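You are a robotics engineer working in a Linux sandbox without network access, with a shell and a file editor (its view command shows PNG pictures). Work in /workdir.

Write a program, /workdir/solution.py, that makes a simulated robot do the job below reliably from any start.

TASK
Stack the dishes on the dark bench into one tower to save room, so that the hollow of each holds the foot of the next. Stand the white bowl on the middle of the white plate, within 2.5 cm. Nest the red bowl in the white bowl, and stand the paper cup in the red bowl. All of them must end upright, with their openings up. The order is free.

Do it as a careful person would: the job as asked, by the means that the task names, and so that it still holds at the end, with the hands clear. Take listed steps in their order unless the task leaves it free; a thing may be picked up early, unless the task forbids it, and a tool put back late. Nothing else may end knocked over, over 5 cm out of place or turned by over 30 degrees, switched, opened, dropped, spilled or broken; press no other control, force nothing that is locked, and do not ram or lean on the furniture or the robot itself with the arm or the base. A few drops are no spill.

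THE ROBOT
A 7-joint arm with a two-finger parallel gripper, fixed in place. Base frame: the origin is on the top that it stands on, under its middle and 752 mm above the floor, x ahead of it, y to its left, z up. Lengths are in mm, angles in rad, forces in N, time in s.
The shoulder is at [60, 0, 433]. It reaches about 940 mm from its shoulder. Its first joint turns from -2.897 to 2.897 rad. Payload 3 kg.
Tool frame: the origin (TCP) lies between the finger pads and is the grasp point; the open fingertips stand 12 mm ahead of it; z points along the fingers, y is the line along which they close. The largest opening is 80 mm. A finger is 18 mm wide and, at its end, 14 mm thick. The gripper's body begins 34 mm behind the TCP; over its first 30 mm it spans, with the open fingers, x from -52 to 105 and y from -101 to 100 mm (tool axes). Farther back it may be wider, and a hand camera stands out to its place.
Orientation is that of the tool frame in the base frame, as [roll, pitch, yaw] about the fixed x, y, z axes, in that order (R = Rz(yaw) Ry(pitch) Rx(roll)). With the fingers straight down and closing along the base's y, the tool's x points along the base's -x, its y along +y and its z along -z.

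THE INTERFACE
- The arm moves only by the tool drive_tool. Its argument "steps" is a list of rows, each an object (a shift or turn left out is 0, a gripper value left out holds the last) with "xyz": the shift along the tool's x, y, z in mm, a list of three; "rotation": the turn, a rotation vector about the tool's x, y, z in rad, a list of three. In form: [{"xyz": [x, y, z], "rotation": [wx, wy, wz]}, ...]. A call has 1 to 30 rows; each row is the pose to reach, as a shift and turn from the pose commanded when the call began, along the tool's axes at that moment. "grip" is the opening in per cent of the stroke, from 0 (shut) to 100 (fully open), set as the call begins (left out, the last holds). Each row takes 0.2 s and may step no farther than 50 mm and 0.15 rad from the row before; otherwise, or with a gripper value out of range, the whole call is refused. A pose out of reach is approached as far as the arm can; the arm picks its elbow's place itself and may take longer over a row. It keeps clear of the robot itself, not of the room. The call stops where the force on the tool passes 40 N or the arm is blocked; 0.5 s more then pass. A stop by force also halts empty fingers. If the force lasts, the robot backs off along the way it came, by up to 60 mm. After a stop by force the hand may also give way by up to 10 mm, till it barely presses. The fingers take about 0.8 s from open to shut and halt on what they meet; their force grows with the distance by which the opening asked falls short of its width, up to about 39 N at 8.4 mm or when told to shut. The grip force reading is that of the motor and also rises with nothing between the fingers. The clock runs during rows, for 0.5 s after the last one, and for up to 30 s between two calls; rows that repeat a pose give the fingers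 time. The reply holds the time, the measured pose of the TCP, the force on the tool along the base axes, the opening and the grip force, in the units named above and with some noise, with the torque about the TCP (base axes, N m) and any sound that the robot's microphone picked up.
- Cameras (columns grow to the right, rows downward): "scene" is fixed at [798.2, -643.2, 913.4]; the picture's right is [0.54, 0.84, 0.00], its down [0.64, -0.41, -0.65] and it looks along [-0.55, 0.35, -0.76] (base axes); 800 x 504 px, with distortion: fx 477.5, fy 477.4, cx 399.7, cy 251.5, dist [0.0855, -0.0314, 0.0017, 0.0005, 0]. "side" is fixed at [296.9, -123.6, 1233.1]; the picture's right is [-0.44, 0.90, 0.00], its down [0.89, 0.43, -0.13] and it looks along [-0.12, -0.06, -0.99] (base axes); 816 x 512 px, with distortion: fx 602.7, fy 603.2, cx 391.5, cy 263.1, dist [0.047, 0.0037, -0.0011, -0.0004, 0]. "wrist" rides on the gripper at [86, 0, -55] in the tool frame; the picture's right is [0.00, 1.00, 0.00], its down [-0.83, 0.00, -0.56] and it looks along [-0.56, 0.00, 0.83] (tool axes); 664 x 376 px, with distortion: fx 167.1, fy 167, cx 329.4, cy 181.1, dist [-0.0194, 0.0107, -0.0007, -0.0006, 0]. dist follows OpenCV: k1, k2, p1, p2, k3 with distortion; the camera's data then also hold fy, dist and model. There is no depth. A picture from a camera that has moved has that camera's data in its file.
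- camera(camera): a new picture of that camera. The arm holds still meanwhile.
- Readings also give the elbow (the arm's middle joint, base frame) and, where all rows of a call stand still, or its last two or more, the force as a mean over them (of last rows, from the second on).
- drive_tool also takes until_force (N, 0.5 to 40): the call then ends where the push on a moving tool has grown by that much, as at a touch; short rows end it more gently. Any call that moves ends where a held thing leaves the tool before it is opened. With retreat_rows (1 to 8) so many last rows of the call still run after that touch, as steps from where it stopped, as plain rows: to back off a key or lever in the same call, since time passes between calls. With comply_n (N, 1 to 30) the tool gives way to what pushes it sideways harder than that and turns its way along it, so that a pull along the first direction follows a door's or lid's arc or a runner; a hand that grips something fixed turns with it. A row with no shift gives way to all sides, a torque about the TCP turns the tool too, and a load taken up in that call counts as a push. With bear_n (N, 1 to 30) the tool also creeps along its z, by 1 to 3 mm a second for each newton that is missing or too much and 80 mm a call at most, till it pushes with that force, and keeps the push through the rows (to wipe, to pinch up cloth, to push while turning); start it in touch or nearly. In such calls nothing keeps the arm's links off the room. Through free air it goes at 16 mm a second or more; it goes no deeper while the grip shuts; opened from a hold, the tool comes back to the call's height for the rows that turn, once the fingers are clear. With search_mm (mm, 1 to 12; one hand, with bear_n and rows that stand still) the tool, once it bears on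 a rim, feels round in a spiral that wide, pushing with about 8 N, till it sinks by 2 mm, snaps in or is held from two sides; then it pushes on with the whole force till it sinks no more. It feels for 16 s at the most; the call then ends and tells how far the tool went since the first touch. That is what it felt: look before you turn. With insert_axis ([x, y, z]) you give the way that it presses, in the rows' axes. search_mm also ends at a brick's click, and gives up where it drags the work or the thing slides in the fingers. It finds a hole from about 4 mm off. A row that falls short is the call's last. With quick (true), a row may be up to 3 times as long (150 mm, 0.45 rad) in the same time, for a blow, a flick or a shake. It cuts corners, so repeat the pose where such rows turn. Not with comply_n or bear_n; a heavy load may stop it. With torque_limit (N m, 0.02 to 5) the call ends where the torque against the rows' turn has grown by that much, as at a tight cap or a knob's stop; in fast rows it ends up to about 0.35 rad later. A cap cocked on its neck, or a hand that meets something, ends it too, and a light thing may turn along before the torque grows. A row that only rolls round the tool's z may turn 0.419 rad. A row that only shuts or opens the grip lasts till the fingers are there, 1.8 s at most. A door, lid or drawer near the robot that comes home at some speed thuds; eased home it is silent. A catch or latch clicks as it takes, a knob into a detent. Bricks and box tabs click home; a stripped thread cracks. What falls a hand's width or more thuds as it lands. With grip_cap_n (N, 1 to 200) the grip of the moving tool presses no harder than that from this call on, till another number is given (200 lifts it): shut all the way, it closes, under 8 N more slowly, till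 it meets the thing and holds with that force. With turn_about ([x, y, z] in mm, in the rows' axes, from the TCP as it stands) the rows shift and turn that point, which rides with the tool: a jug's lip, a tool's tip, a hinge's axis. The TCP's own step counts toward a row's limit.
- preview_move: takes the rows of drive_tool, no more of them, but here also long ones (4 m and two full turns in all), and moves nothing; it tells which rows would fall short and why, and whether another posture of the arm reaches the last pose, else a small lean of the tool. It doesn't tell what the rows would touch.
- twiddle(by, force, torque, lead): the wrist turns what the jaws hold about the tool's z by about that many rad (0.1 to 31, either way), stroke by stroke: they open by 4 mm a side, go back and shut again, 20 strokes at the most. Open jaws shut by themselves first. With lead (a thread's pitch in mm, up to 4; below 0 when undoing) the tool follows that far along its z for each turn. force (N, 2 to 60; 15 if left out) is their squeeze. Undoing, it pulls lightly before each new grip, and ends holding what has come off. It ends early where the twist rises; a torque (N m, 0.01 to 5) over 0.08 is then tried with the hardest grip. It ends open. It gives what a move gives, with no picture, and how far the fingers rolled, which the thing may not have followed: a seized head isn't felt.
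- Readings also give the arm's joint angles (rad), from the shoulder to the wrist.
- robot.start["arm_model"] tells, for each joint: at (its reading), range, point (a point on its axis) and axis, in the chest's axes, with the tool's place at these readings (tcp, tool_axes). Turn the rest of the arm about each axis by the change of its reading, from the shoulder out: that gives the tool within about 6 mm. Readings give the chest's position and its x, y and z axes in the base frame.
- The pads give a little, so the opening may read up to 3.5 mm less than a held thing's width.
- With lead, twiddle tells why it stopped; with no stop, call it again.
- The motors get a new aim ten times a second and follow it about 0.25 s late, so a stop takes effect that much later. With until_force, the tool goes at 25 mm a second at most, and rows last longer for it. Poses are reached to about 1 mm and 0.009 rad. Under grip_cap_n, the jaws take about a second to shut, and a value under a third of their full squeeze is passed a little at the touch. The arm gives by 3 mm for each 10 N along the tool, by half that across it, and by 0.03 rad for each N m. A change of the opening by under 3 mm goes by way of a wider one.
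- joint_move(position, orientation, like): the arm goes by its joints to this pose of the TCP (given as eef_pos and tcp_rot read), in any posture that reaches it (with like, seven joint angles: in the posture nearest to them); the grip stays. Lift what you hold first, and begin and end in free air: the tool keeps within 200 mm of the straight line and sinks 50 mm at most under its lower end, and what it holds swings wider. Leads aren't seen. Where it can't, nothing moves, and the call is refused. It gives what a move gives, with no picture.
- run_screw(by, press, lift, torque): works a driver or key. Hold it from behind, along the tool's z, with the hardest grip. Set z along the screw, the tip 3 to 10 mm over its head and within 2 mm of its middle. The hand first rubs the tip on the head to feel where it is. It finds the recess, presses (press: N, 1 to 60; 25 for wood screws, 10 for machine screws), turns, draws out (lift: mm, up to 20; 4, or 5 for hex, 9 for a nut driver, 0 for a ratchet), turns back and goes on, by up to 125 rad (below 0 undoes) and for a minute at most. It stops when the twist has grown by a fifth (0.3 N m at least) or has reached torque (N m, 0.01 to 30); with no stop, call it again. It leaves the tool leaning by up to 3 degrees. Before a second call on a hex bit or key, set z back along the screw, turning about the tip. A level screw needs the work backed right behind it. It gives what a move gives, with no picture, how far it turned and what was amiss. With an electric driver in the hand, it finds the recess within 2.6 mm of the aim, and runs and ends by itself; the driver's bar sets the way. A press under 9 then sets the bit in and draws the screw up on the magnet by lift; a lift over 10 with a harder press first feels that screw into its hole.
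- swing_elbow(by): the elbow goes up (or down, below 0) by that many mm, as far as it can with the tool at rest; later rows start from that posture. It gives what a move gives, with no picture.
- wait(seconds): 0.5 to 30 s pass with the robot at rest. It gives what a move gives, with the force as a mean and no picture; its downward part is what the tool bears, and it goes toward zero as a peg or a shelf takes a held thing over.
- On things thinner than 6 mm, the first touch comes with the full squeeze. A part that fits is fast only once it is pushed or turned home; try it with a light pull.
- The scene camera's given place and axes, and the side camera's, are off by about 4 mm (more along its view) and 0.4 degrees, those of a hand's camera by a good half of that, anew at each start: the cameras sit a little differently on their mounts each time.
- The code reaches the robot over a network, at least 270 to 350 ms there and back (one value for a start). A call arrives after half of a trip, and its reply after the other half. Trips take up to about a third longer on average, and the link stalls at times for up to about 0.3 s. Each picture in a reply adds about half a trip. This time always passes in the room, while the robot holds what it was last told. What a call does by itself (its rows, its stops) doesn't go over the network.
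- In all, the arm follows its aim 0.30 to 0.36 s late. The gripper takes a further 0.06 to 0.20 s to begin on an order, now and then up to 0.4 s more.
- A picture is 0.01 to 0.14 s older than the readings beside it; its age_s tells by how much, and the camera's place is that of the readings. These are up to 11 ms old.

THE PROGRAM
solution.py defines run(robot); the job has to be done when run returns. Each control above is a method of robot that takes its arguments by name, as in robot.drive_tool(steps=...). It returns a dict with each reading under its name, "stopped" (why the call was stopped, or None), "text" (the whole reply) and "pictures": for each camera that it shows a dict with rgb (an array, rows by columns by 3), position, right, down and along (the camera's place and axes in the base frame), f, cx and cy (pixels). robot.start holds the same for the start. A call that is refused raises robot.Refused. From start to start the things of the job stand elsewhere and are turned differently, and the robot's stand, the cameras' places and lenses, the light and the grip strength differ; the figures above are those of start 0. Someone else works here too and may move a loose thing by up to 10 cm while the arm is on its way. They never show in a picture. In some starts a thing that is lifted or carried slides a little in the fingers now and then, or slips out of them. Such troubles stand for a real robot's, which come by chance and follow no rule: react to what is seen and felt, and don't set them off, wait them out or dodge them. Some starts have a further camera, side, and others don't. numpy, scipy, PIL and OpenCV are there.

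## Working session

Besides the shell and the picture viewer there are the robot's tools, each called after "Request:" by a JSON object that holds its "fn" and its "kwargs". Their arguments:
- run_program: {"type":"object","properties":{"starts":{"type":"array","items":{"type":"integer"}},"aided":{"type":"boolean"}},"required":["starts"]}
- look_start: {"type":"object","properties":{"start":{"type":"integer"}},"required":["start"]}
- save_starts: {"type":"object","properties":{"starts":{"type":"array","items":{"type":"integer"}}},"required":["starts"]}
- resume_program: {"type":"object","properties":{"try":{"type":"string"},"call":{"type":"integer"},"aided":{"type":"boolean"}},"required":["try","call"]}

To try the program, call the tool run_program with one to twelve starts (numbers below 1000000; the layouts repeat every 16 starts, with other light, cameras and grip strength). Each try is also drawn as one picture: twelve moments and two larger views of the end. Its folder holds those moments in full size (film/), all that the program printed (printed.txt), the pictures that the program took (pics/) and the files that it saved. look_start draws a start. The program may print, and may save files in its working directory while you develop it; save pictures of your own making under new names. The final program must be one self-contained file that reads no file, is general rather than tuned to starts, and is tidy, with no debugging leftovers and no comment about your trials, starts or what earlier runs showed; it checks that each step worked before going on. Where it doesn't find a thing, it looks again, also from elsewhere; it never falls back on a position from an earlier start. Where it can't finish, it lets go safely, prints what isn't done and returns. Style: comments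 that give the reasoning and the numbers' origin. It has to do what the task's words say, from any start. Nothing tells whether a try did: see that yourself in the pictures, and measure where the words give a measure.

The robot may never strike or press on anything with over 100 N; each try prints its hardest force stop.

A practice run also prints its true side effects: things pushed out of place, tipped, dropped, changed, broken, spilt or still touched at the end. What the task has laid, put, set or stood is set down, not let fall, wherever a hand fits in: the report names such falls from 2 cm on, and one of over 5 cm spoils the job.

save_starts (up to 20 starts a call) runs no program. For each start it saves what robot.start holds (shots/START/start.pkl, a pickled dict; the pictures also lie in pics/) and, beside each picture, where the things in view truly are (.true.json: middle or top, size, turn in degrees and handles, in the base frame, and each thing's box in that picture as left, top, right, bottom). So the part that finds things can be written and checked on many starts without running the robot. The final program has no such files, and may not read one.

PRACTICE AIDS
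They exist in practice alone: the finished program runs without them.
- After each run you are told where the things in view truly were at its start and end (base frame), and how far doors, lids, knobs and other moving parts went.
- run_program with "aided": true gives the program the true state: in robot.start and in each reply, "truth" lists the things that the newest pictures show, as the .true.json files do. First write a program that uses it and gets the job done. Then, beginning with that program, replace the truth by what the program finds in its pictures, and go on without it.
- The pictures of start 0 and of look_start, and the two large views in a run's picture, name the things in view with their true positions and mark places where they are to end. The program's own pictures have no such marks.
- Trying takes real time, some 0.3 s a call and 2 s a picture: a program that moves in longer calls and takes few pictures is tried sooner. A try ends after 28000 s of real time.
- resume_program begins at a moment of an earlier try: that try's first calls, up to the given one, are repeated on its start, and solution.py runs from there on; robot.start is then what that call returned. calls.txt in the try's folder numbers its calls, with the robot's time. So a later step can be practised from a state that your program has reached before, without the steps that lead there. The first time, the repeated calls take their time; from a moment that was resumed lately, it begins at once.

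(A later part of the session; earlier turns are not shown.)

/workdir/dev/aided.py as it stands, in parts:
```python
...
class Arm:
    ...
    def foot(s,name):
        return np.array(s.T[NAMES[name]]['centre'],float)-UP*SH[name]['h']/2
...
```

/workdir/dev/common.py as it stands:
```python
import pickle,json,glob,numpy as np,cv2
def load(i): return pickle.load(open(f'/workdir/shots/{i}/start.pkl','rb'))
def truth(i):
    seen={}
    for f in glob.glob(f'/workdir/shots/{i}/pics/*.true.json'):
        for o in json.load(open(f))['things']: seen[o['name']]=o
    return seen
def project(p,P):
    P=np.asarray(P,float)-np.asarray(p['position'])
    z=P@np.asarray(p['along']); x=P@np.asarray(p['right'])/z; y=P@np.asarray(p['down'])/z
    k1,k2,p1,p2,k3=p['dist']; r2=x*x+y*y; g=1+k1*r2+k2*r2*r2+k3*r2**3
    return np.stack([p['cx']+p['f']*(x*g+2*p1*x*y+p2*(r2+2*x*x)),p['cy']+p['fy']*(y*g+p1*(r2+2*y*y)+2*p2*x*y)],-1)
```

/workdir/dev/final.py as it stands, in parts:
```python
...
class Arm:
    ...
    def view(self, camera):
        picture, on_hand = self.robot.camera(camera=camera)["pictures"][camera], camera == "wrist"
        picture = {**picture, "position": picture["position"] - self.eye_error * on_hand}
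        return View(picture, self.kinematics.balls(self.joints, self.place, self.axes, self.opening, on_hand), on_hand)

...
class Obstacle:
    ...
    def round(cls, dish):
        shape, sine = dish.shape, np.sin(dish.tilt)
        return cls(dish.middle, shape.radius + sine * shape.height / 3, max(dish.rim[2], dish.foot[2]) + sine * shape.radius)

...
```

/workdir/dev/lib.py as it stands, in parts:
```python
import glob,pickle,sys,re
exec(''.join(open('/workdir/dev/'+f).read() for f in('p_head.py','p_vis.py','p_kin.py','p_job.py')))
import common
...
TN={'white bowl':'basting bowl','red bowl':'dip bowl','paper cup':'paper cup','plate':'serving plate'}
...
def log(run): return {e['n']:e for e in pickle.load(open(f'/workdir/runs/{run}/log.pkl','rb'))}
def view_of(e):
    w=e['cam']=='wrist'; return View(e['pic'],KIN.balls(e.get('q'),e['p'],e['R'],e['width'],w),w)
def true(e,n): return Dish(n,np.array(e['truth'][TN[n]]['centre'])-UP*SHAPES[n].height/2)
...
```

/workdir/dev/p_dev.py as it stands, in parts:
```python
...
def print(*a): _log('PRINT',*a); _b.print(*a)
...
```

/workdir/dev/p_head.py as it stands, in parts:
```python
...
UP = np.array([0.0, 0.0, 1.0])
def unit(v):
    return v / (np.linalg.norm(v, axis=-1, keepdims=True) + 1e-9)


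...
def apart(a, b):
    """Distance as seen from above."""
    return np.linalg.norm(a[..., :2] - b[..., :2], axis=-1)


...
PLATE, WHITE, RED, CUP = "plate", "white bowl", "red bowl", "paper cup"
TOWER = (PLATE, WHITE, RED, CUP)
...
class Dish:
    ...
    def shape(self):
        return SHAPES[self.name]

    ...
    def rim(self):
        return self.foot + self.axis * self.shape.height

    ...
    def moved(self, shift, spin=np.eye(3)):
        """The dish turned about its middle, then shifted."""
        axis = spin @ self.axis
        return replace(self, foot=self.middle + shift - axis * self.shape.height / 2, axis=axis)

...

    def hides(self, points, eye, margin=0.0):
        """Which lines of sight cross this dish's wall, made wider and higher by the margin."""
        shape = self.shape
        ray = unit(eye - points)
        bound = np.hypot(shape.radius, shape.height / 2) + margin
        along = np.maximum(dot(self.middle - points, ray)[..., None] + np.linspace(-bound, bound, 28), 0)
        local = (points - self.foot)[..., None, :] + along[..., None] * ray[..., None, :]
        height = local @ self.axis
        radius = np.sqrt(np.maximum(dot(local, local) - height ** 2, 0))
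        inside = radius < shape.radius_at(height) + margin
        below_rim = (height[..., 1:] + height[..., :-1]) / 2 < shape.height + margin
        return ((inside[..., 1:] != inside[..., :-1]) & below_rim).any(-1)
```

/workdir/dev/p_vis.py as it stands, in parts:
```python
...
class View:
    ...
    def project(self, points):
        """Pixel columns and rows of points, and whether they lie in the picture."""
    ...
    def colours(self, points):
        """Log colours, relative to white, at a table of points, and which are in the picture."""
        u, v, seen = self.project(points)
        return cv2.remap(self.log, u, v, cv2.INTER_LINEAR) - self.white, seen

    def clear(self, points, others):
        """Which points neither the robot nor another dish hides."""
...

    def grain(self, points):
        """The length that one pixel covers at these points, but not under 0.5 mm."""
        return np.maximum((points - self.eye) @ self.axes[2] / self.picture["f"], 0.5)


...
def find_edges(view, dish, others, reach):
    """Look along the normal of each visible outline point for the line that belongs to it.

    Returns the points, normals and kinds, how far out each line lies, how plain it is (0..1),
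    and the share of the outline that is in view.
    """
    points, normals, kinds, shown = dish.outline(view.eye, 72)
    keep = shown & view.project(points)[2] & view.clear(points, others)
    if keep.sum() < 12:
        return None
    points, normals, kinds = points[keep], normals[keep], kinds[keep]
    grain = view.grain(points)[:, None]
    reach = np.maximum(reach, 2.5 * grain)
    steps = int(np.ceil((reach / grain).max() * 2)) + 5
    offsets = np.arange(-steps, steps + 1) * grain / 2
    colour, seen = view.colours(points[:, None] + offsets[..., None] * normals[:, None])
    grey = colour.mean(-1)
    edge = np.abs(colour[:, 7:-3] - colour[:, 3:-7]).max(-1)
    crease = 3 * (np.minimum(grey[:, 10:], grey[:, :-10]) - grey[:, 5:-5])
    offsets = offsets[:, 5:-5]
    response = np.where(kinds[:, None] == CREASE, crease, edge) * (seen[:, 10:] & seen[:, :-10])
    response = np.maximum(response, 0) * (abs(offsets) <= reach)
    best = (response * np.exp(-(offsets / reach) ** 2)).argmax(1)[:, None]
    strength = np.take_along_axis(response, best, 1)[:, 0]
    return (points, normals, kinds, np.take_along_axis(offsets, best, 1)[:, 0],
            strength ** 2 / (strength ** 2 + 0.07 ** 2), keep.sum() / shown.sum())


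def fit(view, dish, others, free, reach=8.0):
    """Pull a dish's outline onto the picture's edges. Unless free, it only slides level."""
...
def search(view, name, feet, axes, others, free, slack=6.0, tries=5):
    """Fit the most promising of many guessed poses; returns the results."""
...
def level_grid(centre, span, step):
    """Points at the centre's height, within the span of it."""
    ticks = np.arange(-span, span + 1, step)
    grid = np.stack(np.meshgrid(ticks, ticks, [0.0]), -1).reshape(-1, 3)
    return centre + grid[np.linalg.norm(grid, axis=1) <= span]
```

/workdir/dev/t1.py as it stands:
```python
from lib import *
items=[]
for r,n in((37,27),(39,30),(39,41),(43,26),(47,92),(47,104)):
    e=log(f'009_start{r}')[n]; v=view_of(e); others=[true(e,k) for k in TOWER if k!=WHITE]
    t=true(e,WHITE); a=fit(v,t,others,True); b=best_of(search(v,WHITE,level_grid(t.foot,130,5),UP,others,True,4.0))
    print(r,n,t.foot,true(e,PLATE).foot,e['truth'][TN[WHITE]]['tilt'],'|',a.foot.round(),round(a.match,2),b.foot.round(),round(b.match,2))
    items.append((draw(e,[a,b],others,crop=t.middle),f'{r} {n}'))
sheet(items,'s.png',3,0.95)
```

View /workdir/dev/s.png

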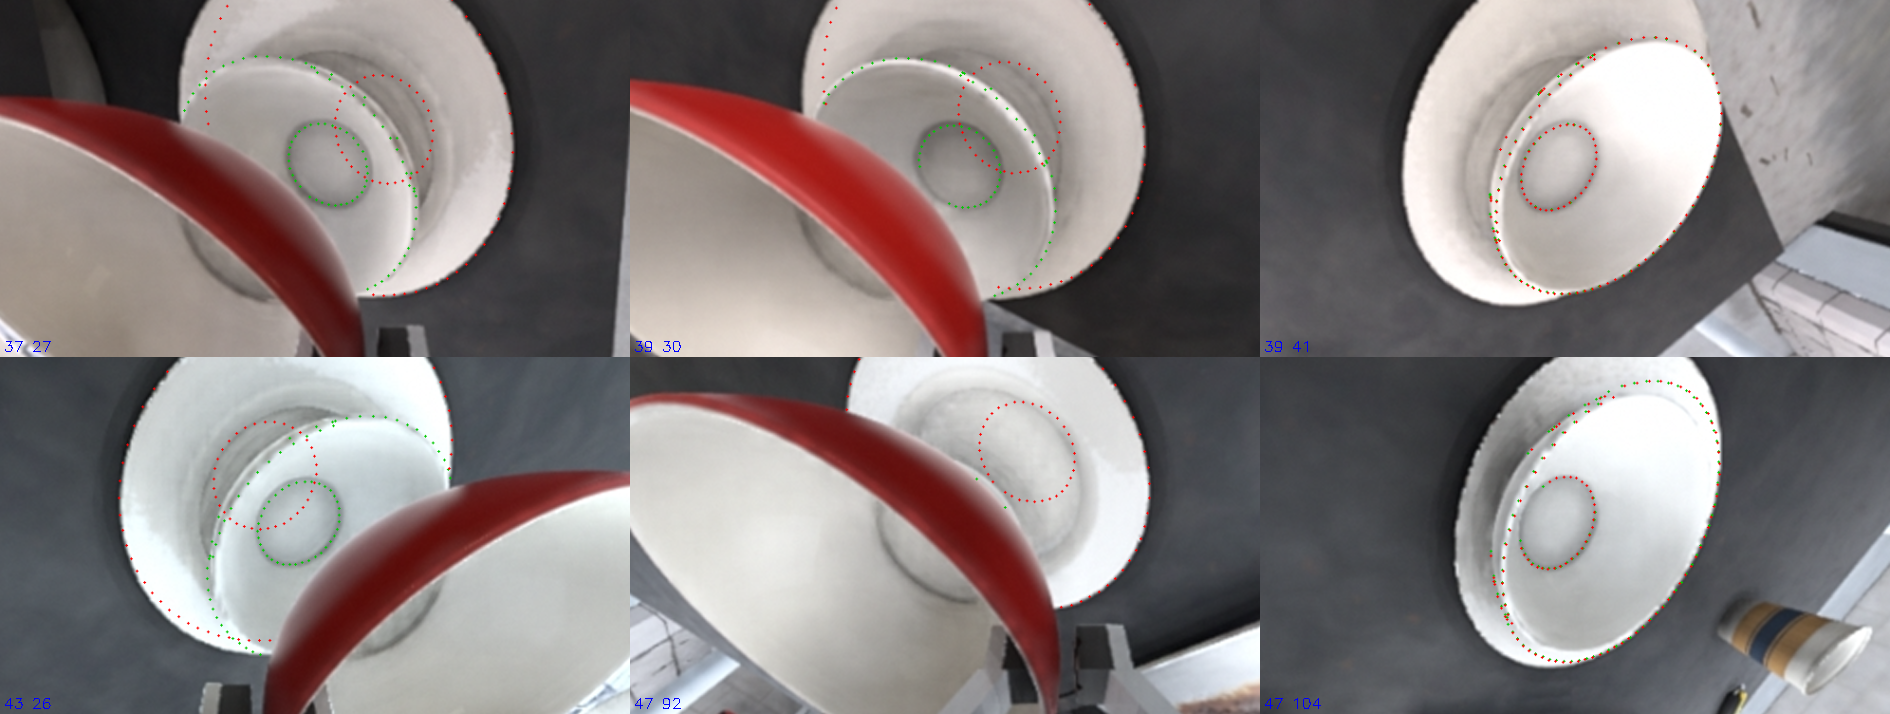

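```bash
cd /workdir/dev; python - <<'EOF'
s=open('p_head.py').read()
s=s.replace("    def hides(self",'''    def off_rim(self, points, eye):
        """By how far the lines of sight through these points miss this dish's rim."""
        ray = unit(points - eye)
        crossing = eye - self.rim + ray * ((self.rim - eye) @ self.axis / (ray @ self.axis + 1e-9))[..., None]
        foreshortening = np.linalg.norm(np.cross(unit(crossing), ray), axis=-1)
        return abs(np.linalg.norm(crossing, axis=-1) - self.shape.radius) * foreshortening

    def hides(self''')
open('p_head.py','w').write(s)
s=open('p_vis.py').read()
s=s.replace('''    keep = shown & view.project(points)[2] & view.clear(points, others)
    if keep.sum() < 12:''','''    keep = shown & view.project(points)[2] & view.clear(points, others) & ~view.taken(points, others)
    if keep.sum() < 12:''')
s=s.replace('''    colour, seen = view.colours(points[:, None] + offsets[..., None] * normals[:, None])
''','''    samples = points[:, None] + offsets[..., None] * normals[:, None]
    colour, seen = view.colours(samples)
''')
s=s.replace("(abs(offsets) <= reach)","(abs(offsets) <= reach) * ~view.taken(samples[:, 5:-5], others)")
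s=s.replace("    def grain(self",'''    def taken(self, points, others):
        """Which points are seen against another dish's rim: that edge proves nothing more."""
        taken = np.zeros(points.shape[:-1], bool)
        for other in others:
            taken |= other.off_rim(points, self.eye) < 2 + 2.5 * self.grain(other.rim)
        return taken

    def grain(self''')
open('p_vis.py','w').write(s)
EOF
python t1.py
cat > t2.py <<'EOF'
from lib import *
from collections import defaultdict
rng=np.random.default_rng(0)
def one(run):
    res=[]; L=log(run); dz=0
    for n,e in L.items():
        if e['cam']!='wrist' or any(TN[k] not in e['truth'] for k in TOWER): continue
        T={k:true(e,k) for k in TOWER}
        held=e['held'] and e['held'][0]
        top=[k for k in TOWER[1:] if k!=held and apart(T[k].foot,T[PLATE].foot)<60 and 0<T[k].foot[2]<45]
        if not top or e['tag'].split()[1] not in('stack','build','approach') or apart(e['p'],T[PLATE].foot)>200: continue
        k=top[-1]
        if e['truth'][TN[k]]['tilt']>2: continue
        v=view_of(e); pl=fit(v,T[PLATE],[T[o] for o in TOWER[1:]],False); sh=pl.foot-T[PLATE].foot
        T={o:d.moved(sh) for o,d in T.items()}; others=[T[o] for o in TOWER if o!=k]
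        a=fit(v,T[k].moved(rng.normal(0,3,3)*[1,1,0]),others,False); b=fit(v,a,others,True)
        S=search(v,k,level_grid(T[k].foot,130,5),UP,others,False,4.0)
        good=max([d.match for d in S if apart(d.foot,T[k].foot)<8]+[0]); bad=max([d.match for d in S if apart(d.foot,T[k].foot)>=8]+[0])
        res.append((k,bool(held),run,n,pl.match,a.match,apart(a.foot,T[k].foot),b.match-a.match,np.degrees(b.tilt),np.linalg.norm(b.foot-T[k].foot),good,bad))
    return res
if __name__=='__main__':
    from multiprocessing import Pool
    cv2.setNumThreads(1)
    with Pool(2) as p: R=sum(p.map(one,[d.split('/')[-1] for a in sys.argv[1:] for d in sorted(glob.glob('/workdir/runs/'+a))]),[])
    for key in sorted({r[:2] for r in R}):
        A=np.array([r[4:] for r in R if r[:2]==key]); print(key,len(A))
        for j,nm in enumerate('plate level err gain tilt errfree good bad'.split()): print('   ',nm,np.percentile(A[:,j],[0,10,50,90,100]).round(2),end='')
        print()
    print([(r[2],r[3],round(r[5],2)) for r in R if r[5]<0.55])
EOF
OMP_NUM_THREADS=1 python t2.py '009_*'
```

```text
37 27 [317.  76.   5.] [318.  78.   0.] 0 | [314.  72.   0.] 0.68 [320. 119.  10.] 0.26
39 30 [ 531. -341.    5.] [ 530. -343.    0.] 0 | [ 533. -340.    4.] 0.76 [ 490. -346.    5.] 0.2
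39 41 [ 531. -341.    5.] [ 530. -343.    0.] 0 | [ 533. -340.    6.] 0.8 [ 531. -339.    7.] 0.78
43 26 [434. 223.   5.] [432. 222.   0.] 0 | [435. 225.   1.] 0.63 [458. 190.   7.] 0.26
47 92 [ 356. -157.    5.] [ 356. -118.    0.] 0 | [ 356. -157.    5.] 0.0 [375. -74.   5.] 0.35
47 104 [ 357. -156.    5.] [ 356. -118.    0.] 0 | [ 355. -154.    3.] 0.53 [ 355. -154.    3.] 0.51
('paper cup', False) 22
    plate [0.89 0.93 0.99 0.99 0.99]    level [0.64 0.65 0.76 0.81 0.89]    err [0.33 0.62 1.48 3.46 4.49]    gain [-0.06 -0.03  0.04  0.15  0.24]    tilt [0.15 0.64 2.92 4.83 5.67]    errfree [ 1.37  2.06  5.02 10.49 14.21]    good [0.58 0.65 0.76 0.82 0.9 ]    bad [0.21 0.22 0.26 0.34 0.36]
('red bowl', False) 11
    plate [0.72 0.82 0.98 0.99 0.99]    level [0.75 0.83 0.86 0.87 0.89]    err [0.36 1.   2.18 2.95 3.29]    gain [-0.03 -0.02  0.01  0.05  0.12]    tilt [0.67 0.76 0.99 1.37 1.49]    errfree [1.   1.61 2.22 2.58 3.84]    good [0.77 0.85 0.86 0.87 0.89]    bad [0.03 0.04 0.06 0.08 0.1 ]
('red bowl', True) 11
    plate [0.91 0.93 0.99 0.99 0.99]    level [0.68 0.71 0.76 0.86 0.88]    err [0.41 0.76 1.64 2.54 3.11]    gain [-0.05  0.    0.03  0.08  0.09]    tilt [1.26 1.62 2.78 3.53 3.59]    errfree [1.09 2.07 3.25 3.94 4.04]    good [0.69 0.73 0.76 0.88 0.88]    bad [0.03 0.04 0.07 0.07 0.09]
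('white bowl', False) 58
    plate [0.   0.58 0.96 0.99 0.99]    level [0.   0.47 0.72 0.77 0.92]    err [0.09 0.57 1.63 4.51 9.16]    gain [-0.01  0.    0.05  0.25  0.38]    tilt [0.   0.25 0.92 2.43 3.69]    errfree [0.97 1.78 2.96 5.97 9.48]    good [0.   0.49 0.71 0.78 0.92]    bad [0.   0.   0.16 0.43 0.75]
('white bowl', True) 17
    plate [0.62 0.66 0.91 0.99 0.99]    level [0.   0.56 0.61 0.74 0.78]    err [0.6  0.94 1.22 1.87 2.42]    gain [0.   0.01 0.08 0.17 0.21]    tilt [0.   0.83 1.21 2.32 2.73]    errfree [0.96 2.05 5.04 7.66 8.9 ]    good [0.   0.   0.   0.44 0.66]    bad [0.15 0.16 0.2  0.24 0.26]
[('009_start39', 26, np.float64(0.53)), ('009_start39', 78, np.float64(0.52)), ('009_start39', 80, np.float64(0.44)), ('009_start39', 90, np.float64(0.48)), ('009_start39', 109, np.float64(0.45)), ('009_start39', 120, np.float64(0.38)), ('009_start39', 130, np.float64(0.51)), ('009_start47', 42, 0.0), ('009_start47', 51, 0.0), ('009_start47', 60, 0.0), ('009_start47', 92, 0.0), ('009_start47', 104, np.float64(0.52)), ('009_start47', 106, np.float64(0.54))]
```

```bash
cd /workdir && ls && ls dev && wc -l dev/p_*.py && cat dev/mk.sh && cat dev/p_head.py dev/p_vis.py
```

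```text
__pycache__
dev
pics
runs
shots
solution.py
start0
a_glob.py
aided.py
common.py
data.py
final.py
glob.pkl
lib.py
logsheet.py
ls.py
m_scene_0.png
m_scene_1.png
m_scene_2.png
m_scene_3.png
m_side_0.png
m_side_1.png
m_side_2.png
m_side_3.png
m_side_all.png
m_wrist_0.png
m_wrist_1.png
m_wrist_2.png
m_wrist_3.png
m_wrist_all.png
mk.sh
mont.py
p_dev.py
p_head.py
p_job.py
p_kin.py
p_vis.py
s.png
sheet.py
summ.py
summ.sh
t1.py
t2.py
t_col.py
t_glob.py
t_prof.py
vis0.py
x_hold.py
x_hold2.py
x_hold3.py
x_pinch.py
zoom.png
   47 dev/p_dev.py
  134 dev/p_head.py
  356 dev/p_job.py
  164 dev/p_kin.py
  274 dev/p_vis.py
  975 total
cd /workdir/dev
cat p_head.py p_vis.py p_kin.py p_job.py > final.py
if [ "$1" = final ]; then cp final.py ../solution.py; else cat final.py p_dev.py $1 > ../solution.py; fi
python -m py_compile ../solution.py && wc -l ../solution.py
"""Stack a white bowl, a red bowl and a paper cup on a plate.

Each dish is a known surface of revolution. Its pose is found by fitting its outline to the
edges in a picture: roughly in the fixed cameras, exactly in the wrist camera. All dishes are
wider than the jaws open, so each is pinched at its rim, one finger inside and one outside.
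Lengths are in mm, angles in rad, forces in N, and poses in the base frame.
"""
from contextlib import suppress
from dataclasses import dataclass, field, replace

import cv2
import numpy as np
from scipy.spatial.transform import Rotation

UP = np.array([0.0, 0.0, 1.0])


def unit(v):
    return v / (np.linalg.norm(v, axis=-1, keepdims=True) + 1e-9)


def dot(a, b):
    return np.einsum("...i,...i->...", a, b)


def turn(rotvec):
    return Rotation.from_rotvec(rotvec).as_matrix()


def rotvec(matrix):
    return Rotation.from_matrix(matrix).as_rotvec()


def apart(a, b):
    """Distance as seen from above."""
    return np.linalg.norm(a[..., :2] - b[..., :2], axis=-1)


# ---------------------------------------------------------------------------- the dishes

@dataclass(frozen=True)
class Shape:
    wall: tuple          # (radius, height) points of the outer wall, from the foot to the rim
    lip: float           # half the thickness of the rounded rim
    ring: tuple = None   # (radius, height) of the dark crease round the inner floor
    tinted: tuple = None  # the heights between which the outer wall is red or brown

    @property
    def radius(self):
        return self.wall[-1][0]

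    @property
    def height(self):
        return self.wall[-1][1]

    def radius_at(self, height):
        radii, heights = np.transpose(self.wall)
        return np.interp(height, heights, radii, left=-1.0)


PLATE, WHITE, RED, CUP = "plate", "white bowl", "red bowl", "paper cup"
TOWER = (PLATE, WHITE, RED, CUP)
BOWL_WALL = ((32, 0), (33, 5), (44, 12), (56, 24), (65.5, 38), (71.5, 53), (75, 68))
SHAPES = {
    PLATE: Shape(((70, 0), (120, 26)), 2.0),
    WHITE: Shape(BOWL_WALL, 2.0, ring=(31, 11)),
    RED: Shape(BOWL_WALL, 2.0, ring=(31, 11), tinted=(0, 68)),
    CUP: Shape(((30.5, 0), (43.5, 109), (45, 112)), 1.5, tinted=(20, 90)),
}


@dataclass(frozen=True)
class Dish:
    name: str
    foot: np.ndarray                                     # the middle of its underside
    axis: np.ndarray = field(default_factory=UP.copy)    # from the foot to the opening
    match: float = 0.0                                   # 0..1, how well a picture bore it out

    @property
    def shape(self):
        return SHAPES[self.name]

    @property
    def middle(self):
        return self.foot + self.axis * self.shape.height / 2

    @property
    def rim(self):
        return self.foot + self.axis * self.shape.height

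    @property
    def tilt(self):
        return np.arccos(np.clip(self.axis[2], -1, 1))

    def moved(self, shift, spin=np.eye(3)):
        """The dish turned about its middle, then shifted."""
        axis = spin @ self.axis
        return replace(self, foot=self.middle + shift - axis * self.shape.height / 2, axis=axis)

    def steadied(self):
        """The dish taken as upright, if its tilt is within the error of measuring (3 degrees)."""
        return self if self.tilt > 0.055 else replace(self, foot=self.rim - self.shape.height * UP, axis=UP)

    def outline(self, eye, count):
        return [part[0] for part in outlines(self.shape, self.foot[None], self.axis[None], eye, count)]

    def surface(self, heights, inset=0.0):
        """Points round the wall at these heights, and the level outward direction at each."""
        across = unit(np.cross(self.axis, [0.6, 0.8, 0.01]))
        out = turn(np.outer(np.arange(24) * np.pi / 12, self.axis)) @ across
        heights = np.asarray(heights, float)[:, None, None]
        points = self.foot + heights * self.axis + (self.shape.radius_at(heights) - inset) * out
        return points, np.broadcast_to(out, points.shape)

    def off_rim(self, points, eye):
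        """By how far the lines of sight through these points miss this dish's rim."""
        ray = unit(points - eye)
        crossing = eye - self.rim + ray * ((self.rim - eye) @ self.axis / (ray @ self.axis + 1e-9))[..., None]
        foreshortening = np.linalg.norm(np.cross(unit(crossing), ray), axis=-1)
        return abs(np.linalg.norm(crossing, axis=-1) - self.shape.radius) * foreshortening

    def hides(self, points, eye, margin=0.0):
        """Which lines of sight cross this dish's wall, made wider and higher by the margin."""
        shape = self.shape
        ray = unit(eye - points)
        bound = np.hypot(shape.radius, shape.height / 2) + margin
        along = np.maximum(dot(self.middle - points, ray)[..., None] + np.linspace(-bound, bound, 28), 0)
        local = (points - self.foot)[..., None, :] + along[..., None] * ray[..., None, :]
        height = local @ self.axis
        radius = np.sqrt(np.maximum(dot(local, local) - height ** 2, 0))
        inside = radius < shape.radius_at(height) + margin
        below_rim = (height[..., 1:] + height[..., :-1]) / 2 < shape.height + margin
        return ((inside[..., 1:] != inside[..., :-1]) & below_rim).any(-1)


# ---------------------------------------------------------------------------- seeing

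RIM, NEAR_RIM, WALL, TINTED_WALL, CREASE = range(5)   # the kinds of point on an outline


def outlines(shape, feet, axes, eye, count):
    """The lines that a dish shows to an eye, for many poses at once.

    Returns points, their outward normals (square to the line of sight), their kinds, and
    whether the dish itself leaves them in view; all are indexed by pose and point.
    """
    feet, axes = feet[:, None], axes[:, None]
    eye_height = dot(eye - feet, axes)[..., None]
    toward = eye - feet - eye_height * axes
    eye_radius = np.linalg.norm(toward, axis=-1, keepdims=True) + 1e-6
    toward = toward / eye_radius
    sideways = np.cross(axes, toward)

    def grazing(height):
        # A line of sight touches the wall at the angle round the axis that has this cosine;
        # at smaller angles the outside of the wall faces the eye.
        low, high = np.maximum(height - 4, 0), np.minimum(height + 4, shape.height)
        slope = (shape.radius_at(high) - shape.radius_at(low)) / (high - low)
        return (shape.radius_at(height) + slope * (eye_height - height)) / eye_radius, slope

    def circle(radius, height, number):
        angle = (np.arange(number)[:, None] + 0.5) * 2 * np.pi / number
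        out = np.cos(angle) * toward + np.sin(angle) * sideways
        points = feet + height * axes + radius * out
        normals = unit(np.cross(np.cos(angle) * sideways - np.sin(angle) * toward, eye - points))
        return points, normals * np.sign(eye_height - height), (np.cos(angle) > grazing(height)[0])[..., 0]

    points, normals, facing = circle(shape.radius - shape.lip, shape.height - shape.lip, count)
    from_above = eye_height[..., 0] > shape.height
    near = facing & from_above
    parts = [(points + normals * shape.lip * ~near[..., None], normals,
              np.where(near, NEAR_RIM, RIM), facing | from_above)]
    if shape.height < shape.radius / 2:   # of a flat dish only the rim shows
        return parts[0]

    heights = np.linspace(0.12, 0.9, count // 4)[:, None] * shape.height
    cosine, slope = grazing(heights)
    sine = np.sqrt(np.maximum(1 - cosine ** 2, 0))
    low, high = shape.tinted or (0, 0)
    kinds = np.where((low < heights) & (heights < high), TINTED_WALL, WALL).T.repeat(len(feet), 0)
    for side in (-1, 1):
        out = cosine * toward + side * sine * sideways
        parts.append((feet + heights * axes + shape.radius_at(heights) * out, unit(out - slope * axes),
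                      kinds, sine[..., 0] > 0))

    if shape.ring:   # a bowl: its crease shows through the opening, its foot hides under it
        points, normals, facing = circle(*shape.ring, count // 2)
        share = (shape.height - shape.ring[1]) / np.maximum(eye_height - shape.ring[1], 1e-6)
        crossing = points + share * (eye - points) - feet - shape.height * axes
        parts.append((points, normals, np.full(facing.shape, CREASE),
                      dot(crossing, crossing) < (shape.radius - 4 * shape.lip) ** 2))
    else:
        points, normals, facing = circle(shape.wall[0][0], 0.0, count // 2)
        parts.append((points, -normals * np.where(eye_height > 0, -1, 1), np.full(facing.shape, WALL),
                      facing == (eye_height[..., 0] > 0)))
    return tuple(np.concatenate(part, axis=1) for part in zip(*parts))


class View:
    """One picture with its camera, and what is known to stand in its way."""

    def __init__(self, picture, balls, on_hand):
        self.picture, self.balls, self.on_hand = picture, balls, on_hand
        self.eye = np.asarray(picture["position"], float)
        self.axes = np.array([picture[key] for key in ("right", "down", "along")], float)
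        # In logarithms a difference is a contrast, whatever the light; 15 tames the dark grain.
        self.log = np.log(cv2.GaussianBlur(picture["rgb"].astype(np.float32), (0, 0), 0.7) + 15)
        # The robot and the dishes are the brightest things, so they tell what white looks like.
        grey = self.log.mean(-1)
        self.white = np.median(self.log[grey >= np.percentile(grey, 90)], axis=0)

    def project(self, points):
        """Pixel columns and rows of points, and whether they lie in the picture."""
        camera = self.picture
        x, y, z = np.moveaxis(((points - self.eye) @ self.axes.T).astype(np.float32), -1, 0)
        x, y = x / np.maximum(z, 1), y / np.maximum(z, 1)
        rows, columns = camera["rgb"].shape[:2]
        # Far outside the corners the lens formula folds back into the picture.
        seen = (z > 1) & (x * x + y * y < 0.33 * (rows ** 2 + columns ** 2) / camera["f"] ** 2)
        if self.on_hand:   # the gripper's body fills the picture from 40 degrees down
            seen &= y < 0.84
        x, y = x * seen, y * seen
        k1, k2, p1, p2, k3 = map(float, camera.get("dist", np.zeros(5)))
        r2 = x * x + y * y
        gain = 1 + r2 * (k1 + r2 * (k2 + r2 * k3))
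        u = camera["cx"] + camera["f"] * (x * gain + 2 * p1 * x * y + p2 * (r2 + 2 * x * x))
        v = camera["cy"] + camera.get("fy", camera["f"]) * (y * gain + p1 * (r2 + 2 * y * y) + 2 * p2 * x * y)
        seen &= (u > 1) & (u < columns - 2) & (v > 1) & (v < rows - 2)
        return u.astype(np.float32), v.astype(np.float32), seen

    def colours(self, points):
        """Log colours, relative to white, at a table of points, and which are in the picture."""
        u, v, seen = self.project(points)
        return cv2.remap(self.log, u, v, cv2.INTER_LINEAR) - self.white, seen

    def clear(self, points, others):
        """Which points neither the robot nor another dish hides."""
        centres, radii = self.balls[:, :3] - self.eye, self.balls[:, 3]
        distance = np.linalg.norm(points - self.eye, axis=-1, keepdims=True)
        along = unit(points - self.eye) @ centres.T
        hidden = ((dot(centres, centres) - along ** 2 < radii ** 2) & (0 < along) & (along < distance)).any(-1)
        for other in others:
            hidden |= other.hides(points, self.eye, margin=2.5)
        return ~hidden

    def taken(self, points, others):
        """Which points are seen against another dish's rim: that edge proves nothing more."""
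        taken = np.zeros(points.shape[:-1], bool)
        for other in others:
            taken |= other.off_rim(points, self.eye) < 2 + 2.5 * self.grain(other.rim)
        return taken

    def grain(self, points):
        """The length that one pixel covers at these points, but not under 0.5 mm."""
        return np.maximum((points - self.eye) @ self.axes[2] / self.picture["f"], 0.5)


def redness(colour):
    """Log ratio of red to blue: about 0 for white, over 0.5 for the red glaze and brown sleeve."""
    return colour[..., 0] - colour[..., 2]


def whiteness(colour):
    """1 for a white surface, even in shade; 0 for the dark bench and for strong colours."""
    return np.clip((colour.mean(-1) + 1.25) / 0.4, 0, 1) * np.clip((0.55 - abs(redness(colour))) / 0.2, 0, 1)


def rough_match(view, name, feet, axes, slack):
    """0..1 for each pose: does the picture show that outline, give or take the slack?"""
    scores = []
    for first in range(0, len(feet), 4000):
        chunk = slice(first, first + 4000)
        points, normals, kinds, shown = outlines(SHAPES[name], feet[chunk], axes[chunk], view.eye, 24)
        inner, inner_seen = view.colours(points - slack * normals)
        outer, outer_seen = view.colours(points + slack * normals)
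        contrast = np.abs(inner - outer).max(-1)
        step = contrast / (contrast + 0.2) * np.where(inner[..., 0] > outer[..., 0], 1.0, 0.6)
        tint = np.clip((redness(inner) - redness(outer)) / 0.4, 0, 1)
        value = np.where(kinds == TINTED_WALL, np.maximum(tint, 0.4 * step), step * whiteness(inner))
        value = np.where(kinds == CREASE, 0.5 * whiteness(inner) * whiteness(outer), value)
        weight = shown * np.where((kinds == NEAR_RIM) & (name != RED), 0.3, 1.0)
        seen = inner_seen & outer_seen
        # What lies outside the picture counts half against a pose.
        scores.append((value * weight * seen).sum(1) / (weight * (0.5 + 0.5 * seen)).sum(1))
    return np.concatenate(scores)


def find_edges(view, dish, others, reach):
    """Look along the normal of each visible outline point for the line that belongs to it.

    Returns the points, normals and kinds, how far out each line lies, how plain it is (0..1),
    and the share of the outline that is in view.
    """
    points, normals, kinds, shown = dish.outline(view.eye, 72)
    keep = shown & view.project(points)[2] & view.clear(points, others) & ~view.taken(points, others)
    if keep.sum() < 12:
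        return None
    points, normals, kinds = points[keep], normals[keep], kinds[keep]
    grain = view.grain(points)[:, None]
    reach = np.maximum(reach, 2.5 * grain)
    steps = int(np.ceil((reach / grain).max() * 2)) + 5
    offsets = np.arange(-steps, steps + 1) * grain / 2
    samples = points[:, None] + offsets[..., None] * normals[:, None]
    colour, seen = view.colours(samples)
    grey = colour.mean(-1)
    edge = np.abs(colour[:, 7:-3] - colour[:, 3:-7]).max(-1)
    crease = 3 * (np.minimum(grey[:, 10:], grey[:, :-10]) - grey[:, 5:-5])
    offsets = offsets[:, 5:-5]
    response = np.where(kinds[:, None] == CREASE, crease, edge) * (seen[:, 10:] & seen[:, :-10])
    response = np.maximum(response, 0) * (abs(offsets) <= reach) * ~view.taken(samples[:, 5:-5], others)
    best = (response * np.exp(-(offsets / reach) ** 2)).argmax(1)[:, None]
    strength = np.take_along_axis(response, best, 1)[:, 0]
    return (points, normals, kinds, np.take_along_axis(offsets, best, 1)[:, 0],
            strength ** 2 / (strength ** 2 + 0.07 ** 2), keep.sum() / shown.sum())


def fit(view, dish, others, free, reach=8.0):
    """Pull a dish's outline onto the picture's edges. Unless free, it only slides level."""
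    unknowns = 6 if free else 2
    for reach in reach * np.array([1, 0.7, 0.5, 0.35, 0.25]):
        edges = find_edges(view, dish, others, reach)
        if edges is None:
            return replace(dish, match=0.0)
        points, normals, kinds, offsets, plain, _ = edges
        # Inner lines are soft, so they are trusted less than the outline proper.
        sigma = np.hypot(0.6 * view.grain(points), np.where((kinds == NEAR_RIM) | (kinds == CREASE), 1.5, 0.7))
        # A turn is counted as the shift it causes 50 mm out, so that all unknowns are lengths.
        slopes = np.hstack([normals, np.cross(points - dish.middle, normals) / 50])[:, :unknowns]
        change = np.zeros(6)
        for _ in range(4):
            miss = offsets - slopes @ change[:unknowns]
            weight = plain / (sigma ** 2 + (miss * sigma / np.maximum(sigma, reach / 4)) ** 2)
            change[:unknowns] = np.linalg.solve(slopes.T * weight @ slopes + 0.1 * np.eye(unknowns),
                                                slopes.T * weight @ offsets)
        dish = dish.moved(change[:3], turn(change[3:] / 50))
    return replace(dish, match=outline_match(view, dish, others) * colour_match(view, dish, others))


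def outline_match(view, dish, others):
    """The share of the visible outline that lies on an edge."""
    edges = find_edges(view, dish, others, 6.0)
    if edges is None:
        return 0.0
    points, _, kinds, offsets, plain, in_view = edges
    soft = (kinds == NEAR_RIM) | (kinds == CREASE)
    tolerance = np.hypot(view.grain(points), np.where(soft, 2.5, 1.5))
    on_edge = plain * np.exp(-(offsets / tolerance) ** 4)
    return np.average(on_edge, weights=np.where(soft, 0.4, 1.0)) * min(1.0, in_view / 0.4)


def colour_match(view, dish, others):
    """1 if the dish is white inside, and tinted just where it should be."""
    shape = dish.shape
    inner, _ = dish.surface(np.linspace(0.5, 0.9, 4) * shape.height, inset=6.0)
    colour, seen = view.colours(inner)
    seen &= view.clear(inner, others) & ~dish.hides(inner, view.eye)
    white, neutral = 1.0, 0.0
    if seen.sum() >= 8:
        white, neutral = min(1.0, 0.1 + whiteness(colour[seen]).mean() / 0.8), np.median(redness(colour[seen]))

    right_tint = 0.9   # where the tint can't be seen
    if dish.name == PLATE:
        right_tint = 1.0
    elif dish.name == CUP:
        outer, out = dish.surface(np.linspace(*shape.tinted, 12)[1:-1])
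        colour, seen = view.colours(outer)
        seen &= view.clear(outer, others) & (dot(out, unit(view.eye - outer)) > 0.2)
        if seen.sum() >= 8:
            right_tint = np.interp(np.percentile(redness(colour[seen]), 80) - neutral, [0.05, 0.15], [0.5, 1])
    else:
        # From above, a thin red line on the rim is all that tells the two bowls apart.
        points, normals, kinds, shown = dish.outline(view.eye, 48)
        rim = shown & (kinds <= NEAR_RIM) & view.project(points)[2] & view.clear(points, others)
        if rim.sum() >= 8:
            across = np.linspace(-2, 2, 9) * np.maximum(view.grain(points[rim]), 1)[:, None]
            colour, _ = view.colours(points[rim, None] + across[..., None] * normals[rim, None])
            red_over_green = np.percentile((colour[..., 0] - colour[..., 1]).max(1), 75)
            right_tint = np.interp(red_over_green, [0.08, 0.16], [0.3, 1] if dish.name == RED else [1, 0.3])
    return white * right_tint


def search(view, name, feet, axes, others, free, slack=6.0, tries=5):
    """Fit the most promising of many guessed poses; returns the results."""
    axes = np.broadcast_to(axes, feet.shape)
    rims = feet + axes * SHAPES[name].height
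    in_picture = view.project(rims)[2]
    feet, axes, rims = feet[in_picture], axes[in_picture], rims[in_picture]
    if not len(feet):
        return []
    scores = rough_match(view, name, feet, axes, slack)
    found = []
    while len(found) < tries and scores.max() > 0.1:
        best = scores.argmax()
        found.append(fit(view, Dish(name, feet[best], axes[best]), others, free, 1.5 * slack))
        alike = np.linalg.norm(feet - feet[best], axis=1) + np.linalg.norm(rims - rims[best], axis=1) < 5 * slack
        scores[alike] = 0
    return found


def best_of(dishes):
    return max(filter(None, dishes), key=lambda dish: dish.match, default=None)


def level_grid(centre, span, step):
    """Points at the centre's height, within the span of it."""
    ticks = np.arange(-span, span + 1, step)
    grid = np.stack(np.meshgrid(ticks, ticks, [0.0]), -1).reshape(-1, 3)
    return centre + grid[np.linalg.norm(grid, axis=1) <= span]
```

```bash
cd /workdir && cat dev/p_kin.py
```

```text
# ---------------------------------------------------------------------------- the arm

COLUMN = np.array([60.0, 0.0, 0.0])   # under the shoulder: the first joint turns about this point


def bearing(points):
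    return np.arctan2(points[..., 1] - COLUMN[1], points[..., 0] - COLUMN[0])


def downward(headings):
    """Tool axes with the fingers straight down and the camera looking along each heading."""
    return turn(np.multiply.outer(headings, UP)) @ np.diag([-1.0, 1.0, -1.0])


def righting(direction):
    """The shortest turn that brings a direction to point up."""
    return turn(unit(np.cross(direction, UP)) * np.arccos(np.clip(direction[..., 2:], -1, 1)))


def swing_and_lean(place, axes):
    """A tool's orientation as its heading beyond the arm's bearing, and a lean after that.

    The last joint stands at about minus the swing, so the swing is wrapped round the middle
    of that joint's range (-0.8), and two swings are joined by a turn that the wrist can make.
    """
    level = righting(-axes[..., 2]) @ axes
    swing = np.arctan2(-level[..., 1, 0], -level[..., 0, 0]) - bearing(place)
    return (swing - 0.8 + np.pi) % (2 * np.pi) + 0.8 - np.pi, rotvec(np.swapaxes(level, -1, -2) @ axes)


class Kinematics:
    """The arm model that the robot supplies, for many postures at once."""

    def __init__(self, start):
        model, chest = start["arm_model"], np.array(start["chest position"])
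        self.at, self.range = np.array(model["at"]), np.array(model["range"])
        self.points, self.axes = model["point"] + chest, unit(np.array(model["axis"]))
        self.tcp, self.tool = model["tcp"] + chest, turn(rotvec(np.transpose(model["tool_axes"])))
        self.range[3, 0] = 0.47   # at this angle the elbow is straight

    def forward(self, joints):
        """The tool's place and axes, and each joint's point and axis."""
        spin, shift = np.tile(np.eye(3), (len(joints), 1, 1)), np.zeros((len(joints), 3))
        points, axes = [], []
        for j in range(7):
            points.append(spin @ self.points[j] + shift)
            axes.append(spin @ self.axes[j])
            step = turn(axes[-1] * (joints[:, [j]] - self.at[j]))
            spin, shift = step @ spin, dot(step, (shift - points[-1])[:, None]) + points[-1]
        return spin @ self.tcp + shift, spin @ self.tool, np.stack(points, 1), np.stack(axes, 1)

    def solve(self, places, axes):
        """Elbow-up postures for tool poses, and their strain: 0 if reached well within all limits."""
        joints = np.tile([0, 0.5, 0, 2.0, 0, 0.6, 0], (len(places), 1))
        joints[:, 0], joints[:, 6] = bearing(places), -swing_and_lean(places, axes)[0]
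        for _ in range(25):   # damped least squares, with 300 mm weighed as one radian
            place, tool, points, hinges = self.forward(joints)
            miss = np.hstack([(places - place) / 300, rotvec(axes @ np.swapaxes(tool, 1, 2))])
            slopes = np.concatenate([np.cross(hinges, place[:, None] - points) / 300, hinges], 2)
            slopes[:, 2] = 0   # the third joint stays put, which keeps the elbow up
            change = (slopes @ np.linalg.solve(np.swapaxes(slopes, 1, 2) @ slopes + 1e-3 * np.eye(6), miss[..., None]))[..., 0]
            joints += change / np.maximum(1, abs(change).max(1, keepdims=True) / 0.4)
            joints[:, 3] = np.maximum(joints[:, 3], 0.5)
        spare = np.minimum(joints - self.range[:, 0], self.range[:, 1] - joints)
        return joints, 3 * (np.maximum(1 - spare / 0.4, 0) ** 2).sum(1) + 300 * np.linalg.norm(miss, axis=1)

    def balls(self, joints, place, axes, opening, from_hand):
        """Rows of (x, y, z, radius) that roughly fill the robot, to tell what it hides."""
        hand = [(0, side * (opening / 2 + y), z, radius) for side in (-1, 1)
                for y, z, radius in ((6, 4, 12), (9, -8, 13), (17, -20, 14), (24, -32, 16))]
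        if not from_hand:
            hand += [(0, y, -65, 40) for y in (-70, -25, 25, 70)] + [(85, 0, -55, 25)]
        balls = np.array(hand, float)
        balls[:, :3] = place + balls[:, :3] @ axes.T
        if from_hand:
            return balls
        points = self.forward(joints[None])[2][0]
        chain = [points[0] * [1, 1, 0.3], points[0], points[2], points[3], points[4], points[6] - 107 * axes[:, 2], points[6]]
        links = np.vstack([np.linspace(a, b, 8) for a, b in zip(chain, chain[1:])])
        return np.vstack([balls, np.column_stack([links, np.full(len(links), 58.0)])])


def route(start, end, keep_out):
    """Points along the straight way, bent outward where it would come near the robot's column."""
    share = np.linspace(0, 1, 500)[:, None]
    path = start + share * (end - start)
    (from_angle, to_angle), (from_radius, to_radius) = bearing(np.array([start, end])), apart(np.array([start, end]), COLUMN)
    angles, radii = bearing(path), apart(path, COLUMN)
    if abs(to_angle - from_angle) > 2.6:   # the straight way leads through or behind the column
        angles = from_angle + share[:, 0] * (to_angle - from_angle)
        radii = np.maximum(from_radius - 300 * abs(angles - from_angle), to_radius - 300 * abs(angles - to_angle))
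    # An end that lies inside the keep-out circle is left on a spiral.
    spiral = np.minimum(from_radius + 200 * abs(angles - from_angle), to_radius + 200 * abs(angles - to_angle))
    radii = np.maximum(radii, np.minimum(keep_out, spiral))
    path[:, :2] = COLUMN[:2] + radii[:, None] * np.column_stack([np.cos(angles), np.sin(angles)])
    return path


class Arm:
    """The robot's controls and readings, in the base frame."""

    def __init__(self, robot):
        self.robot = robot
        self.kinematics = Kinematics(robot.start)
        self.cameras = sorted(robot.start["pictures"])
        self.eye_error = np.zeros(3)   # by how much the wrist camera's given place is off
        self.note(robot.start)

    def note(self, reply):
        self.place, self.joints = np.array(reply["eef_pos"], float), np.array(reply["joint angles"])
        self.axes = Rotation.from_euler("xyz", reply["tcp_rot"]).as_matrix()
        self.opening, self.stopped = reply["width"], reply["stopped"]

    def view(self, camera):
        picture, on_hand = self.robot.camera(camera=camera)["pictures"][camera], camera == "wrist"
        picture = {**picture, "position": picture["position"] - self.eye_error * on_hand}
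        return View(picture, self.kinematics.balls(self.joints, self.place, self.axes, self.opening, on_hand), on_hand)

    def follow(self, places, axes, **options):
        """Drive through these poses, one a row, until something stops the arm."""
        for first in range(0, len(places), 30):
            rows = [{"xyz": ((place - self.place) @ self.axes).tolist(), "rotation": rotvec(self.axes.T @ tool).tolist()}
                    for place, tool in zip(places[first:first + 30], axes[first:first + 30])]
            self.note(self.robot.drive_tool(steps=rows, **options))
            if self.stopped:
                break

    def line(self, place, axes=None, step=30.0, **options):
        spin = np.zeros(3) if axes is None else rotvec(self.axes.T @ axes)
        count = np.ceil(max(1, np.linalg.norm(place - self.place) / step, np.linalg.norm(spin) / 0.1))
        share = np.arange(1, count + 1)[:, None] / count
        self.follow(self.place + share * (place - self.place), self.axes @ turn(share * spin), **options)

    def grip(self, percent):
        self.line(self.place, grip=percent)

    def turning(self, path, axes):
        """Tool axes along a path, from the present to the given ones, the way the wrist can go."""
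        swing, lean = swing_and_lean(path[[0, -1]], np.array([self.axes, axes]))
        share = np.linspace(0, 1, len(path))
        return downward(bearing(path) + swing[0] + share * (swing[1] - swing[0])) @ turn(lean[0] + np.outer(share, lean[1] - lean[0]))

    def sweep(self, places, tools, end, step, **options):
        """Go straight to a dense row of poses, through them, and straight on to an end."""
        places = np.vstack([np.linspace(self.place, places[0], 100), places, np.linspace(places[-1], end, 100)])
        tools = np.pad(tools, ((100, 100), (0, 0), (0, 0)), mode="edge")
        # Rows of at most one step and 0.1 rad, shorter at both ends so that nothing is jerked.
        rows = np.maximum(np.linalg.norm(np.diff(places, axis=0), axis=1) / step,
                          np.linalg.norm(rotvec(np.swapaxes(tools[:-1], 1, 2) @ tools[1:]), axis=1) / 0.1)
        rows = np.cumsum(np.r_[0, rows])
        count = np.arange(int(rows[-1]) + 3) + 1
        progress = np.cumsum(np.minimum(np.minimum(count, count[::-1]), 3))
        chosen = np.interp(progress / progress[-1] * rows[-1], rows, np.arange(len(rows))).round().astype(int)
        self.follow(places[chosen], tools[chosen], **options)

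    def raise_elbow(self):
        """Straight moves let the elbow drift sideways, where it would limit the next ones."""
        if abs(self.joints[2]) > 0.4:
            like = self.kinematics.solve(self.place[None], self.axes[None])[0][0]
            with suppress(self.robot.Refused):   # the present posture then has to do
                self.note(self.robot.joint_move(position=self.place.tolist(), like=like.tolist(),
                                                orientation=Rotation.from_matrix(self.axes).as_euler("xyz").tolist()))
```

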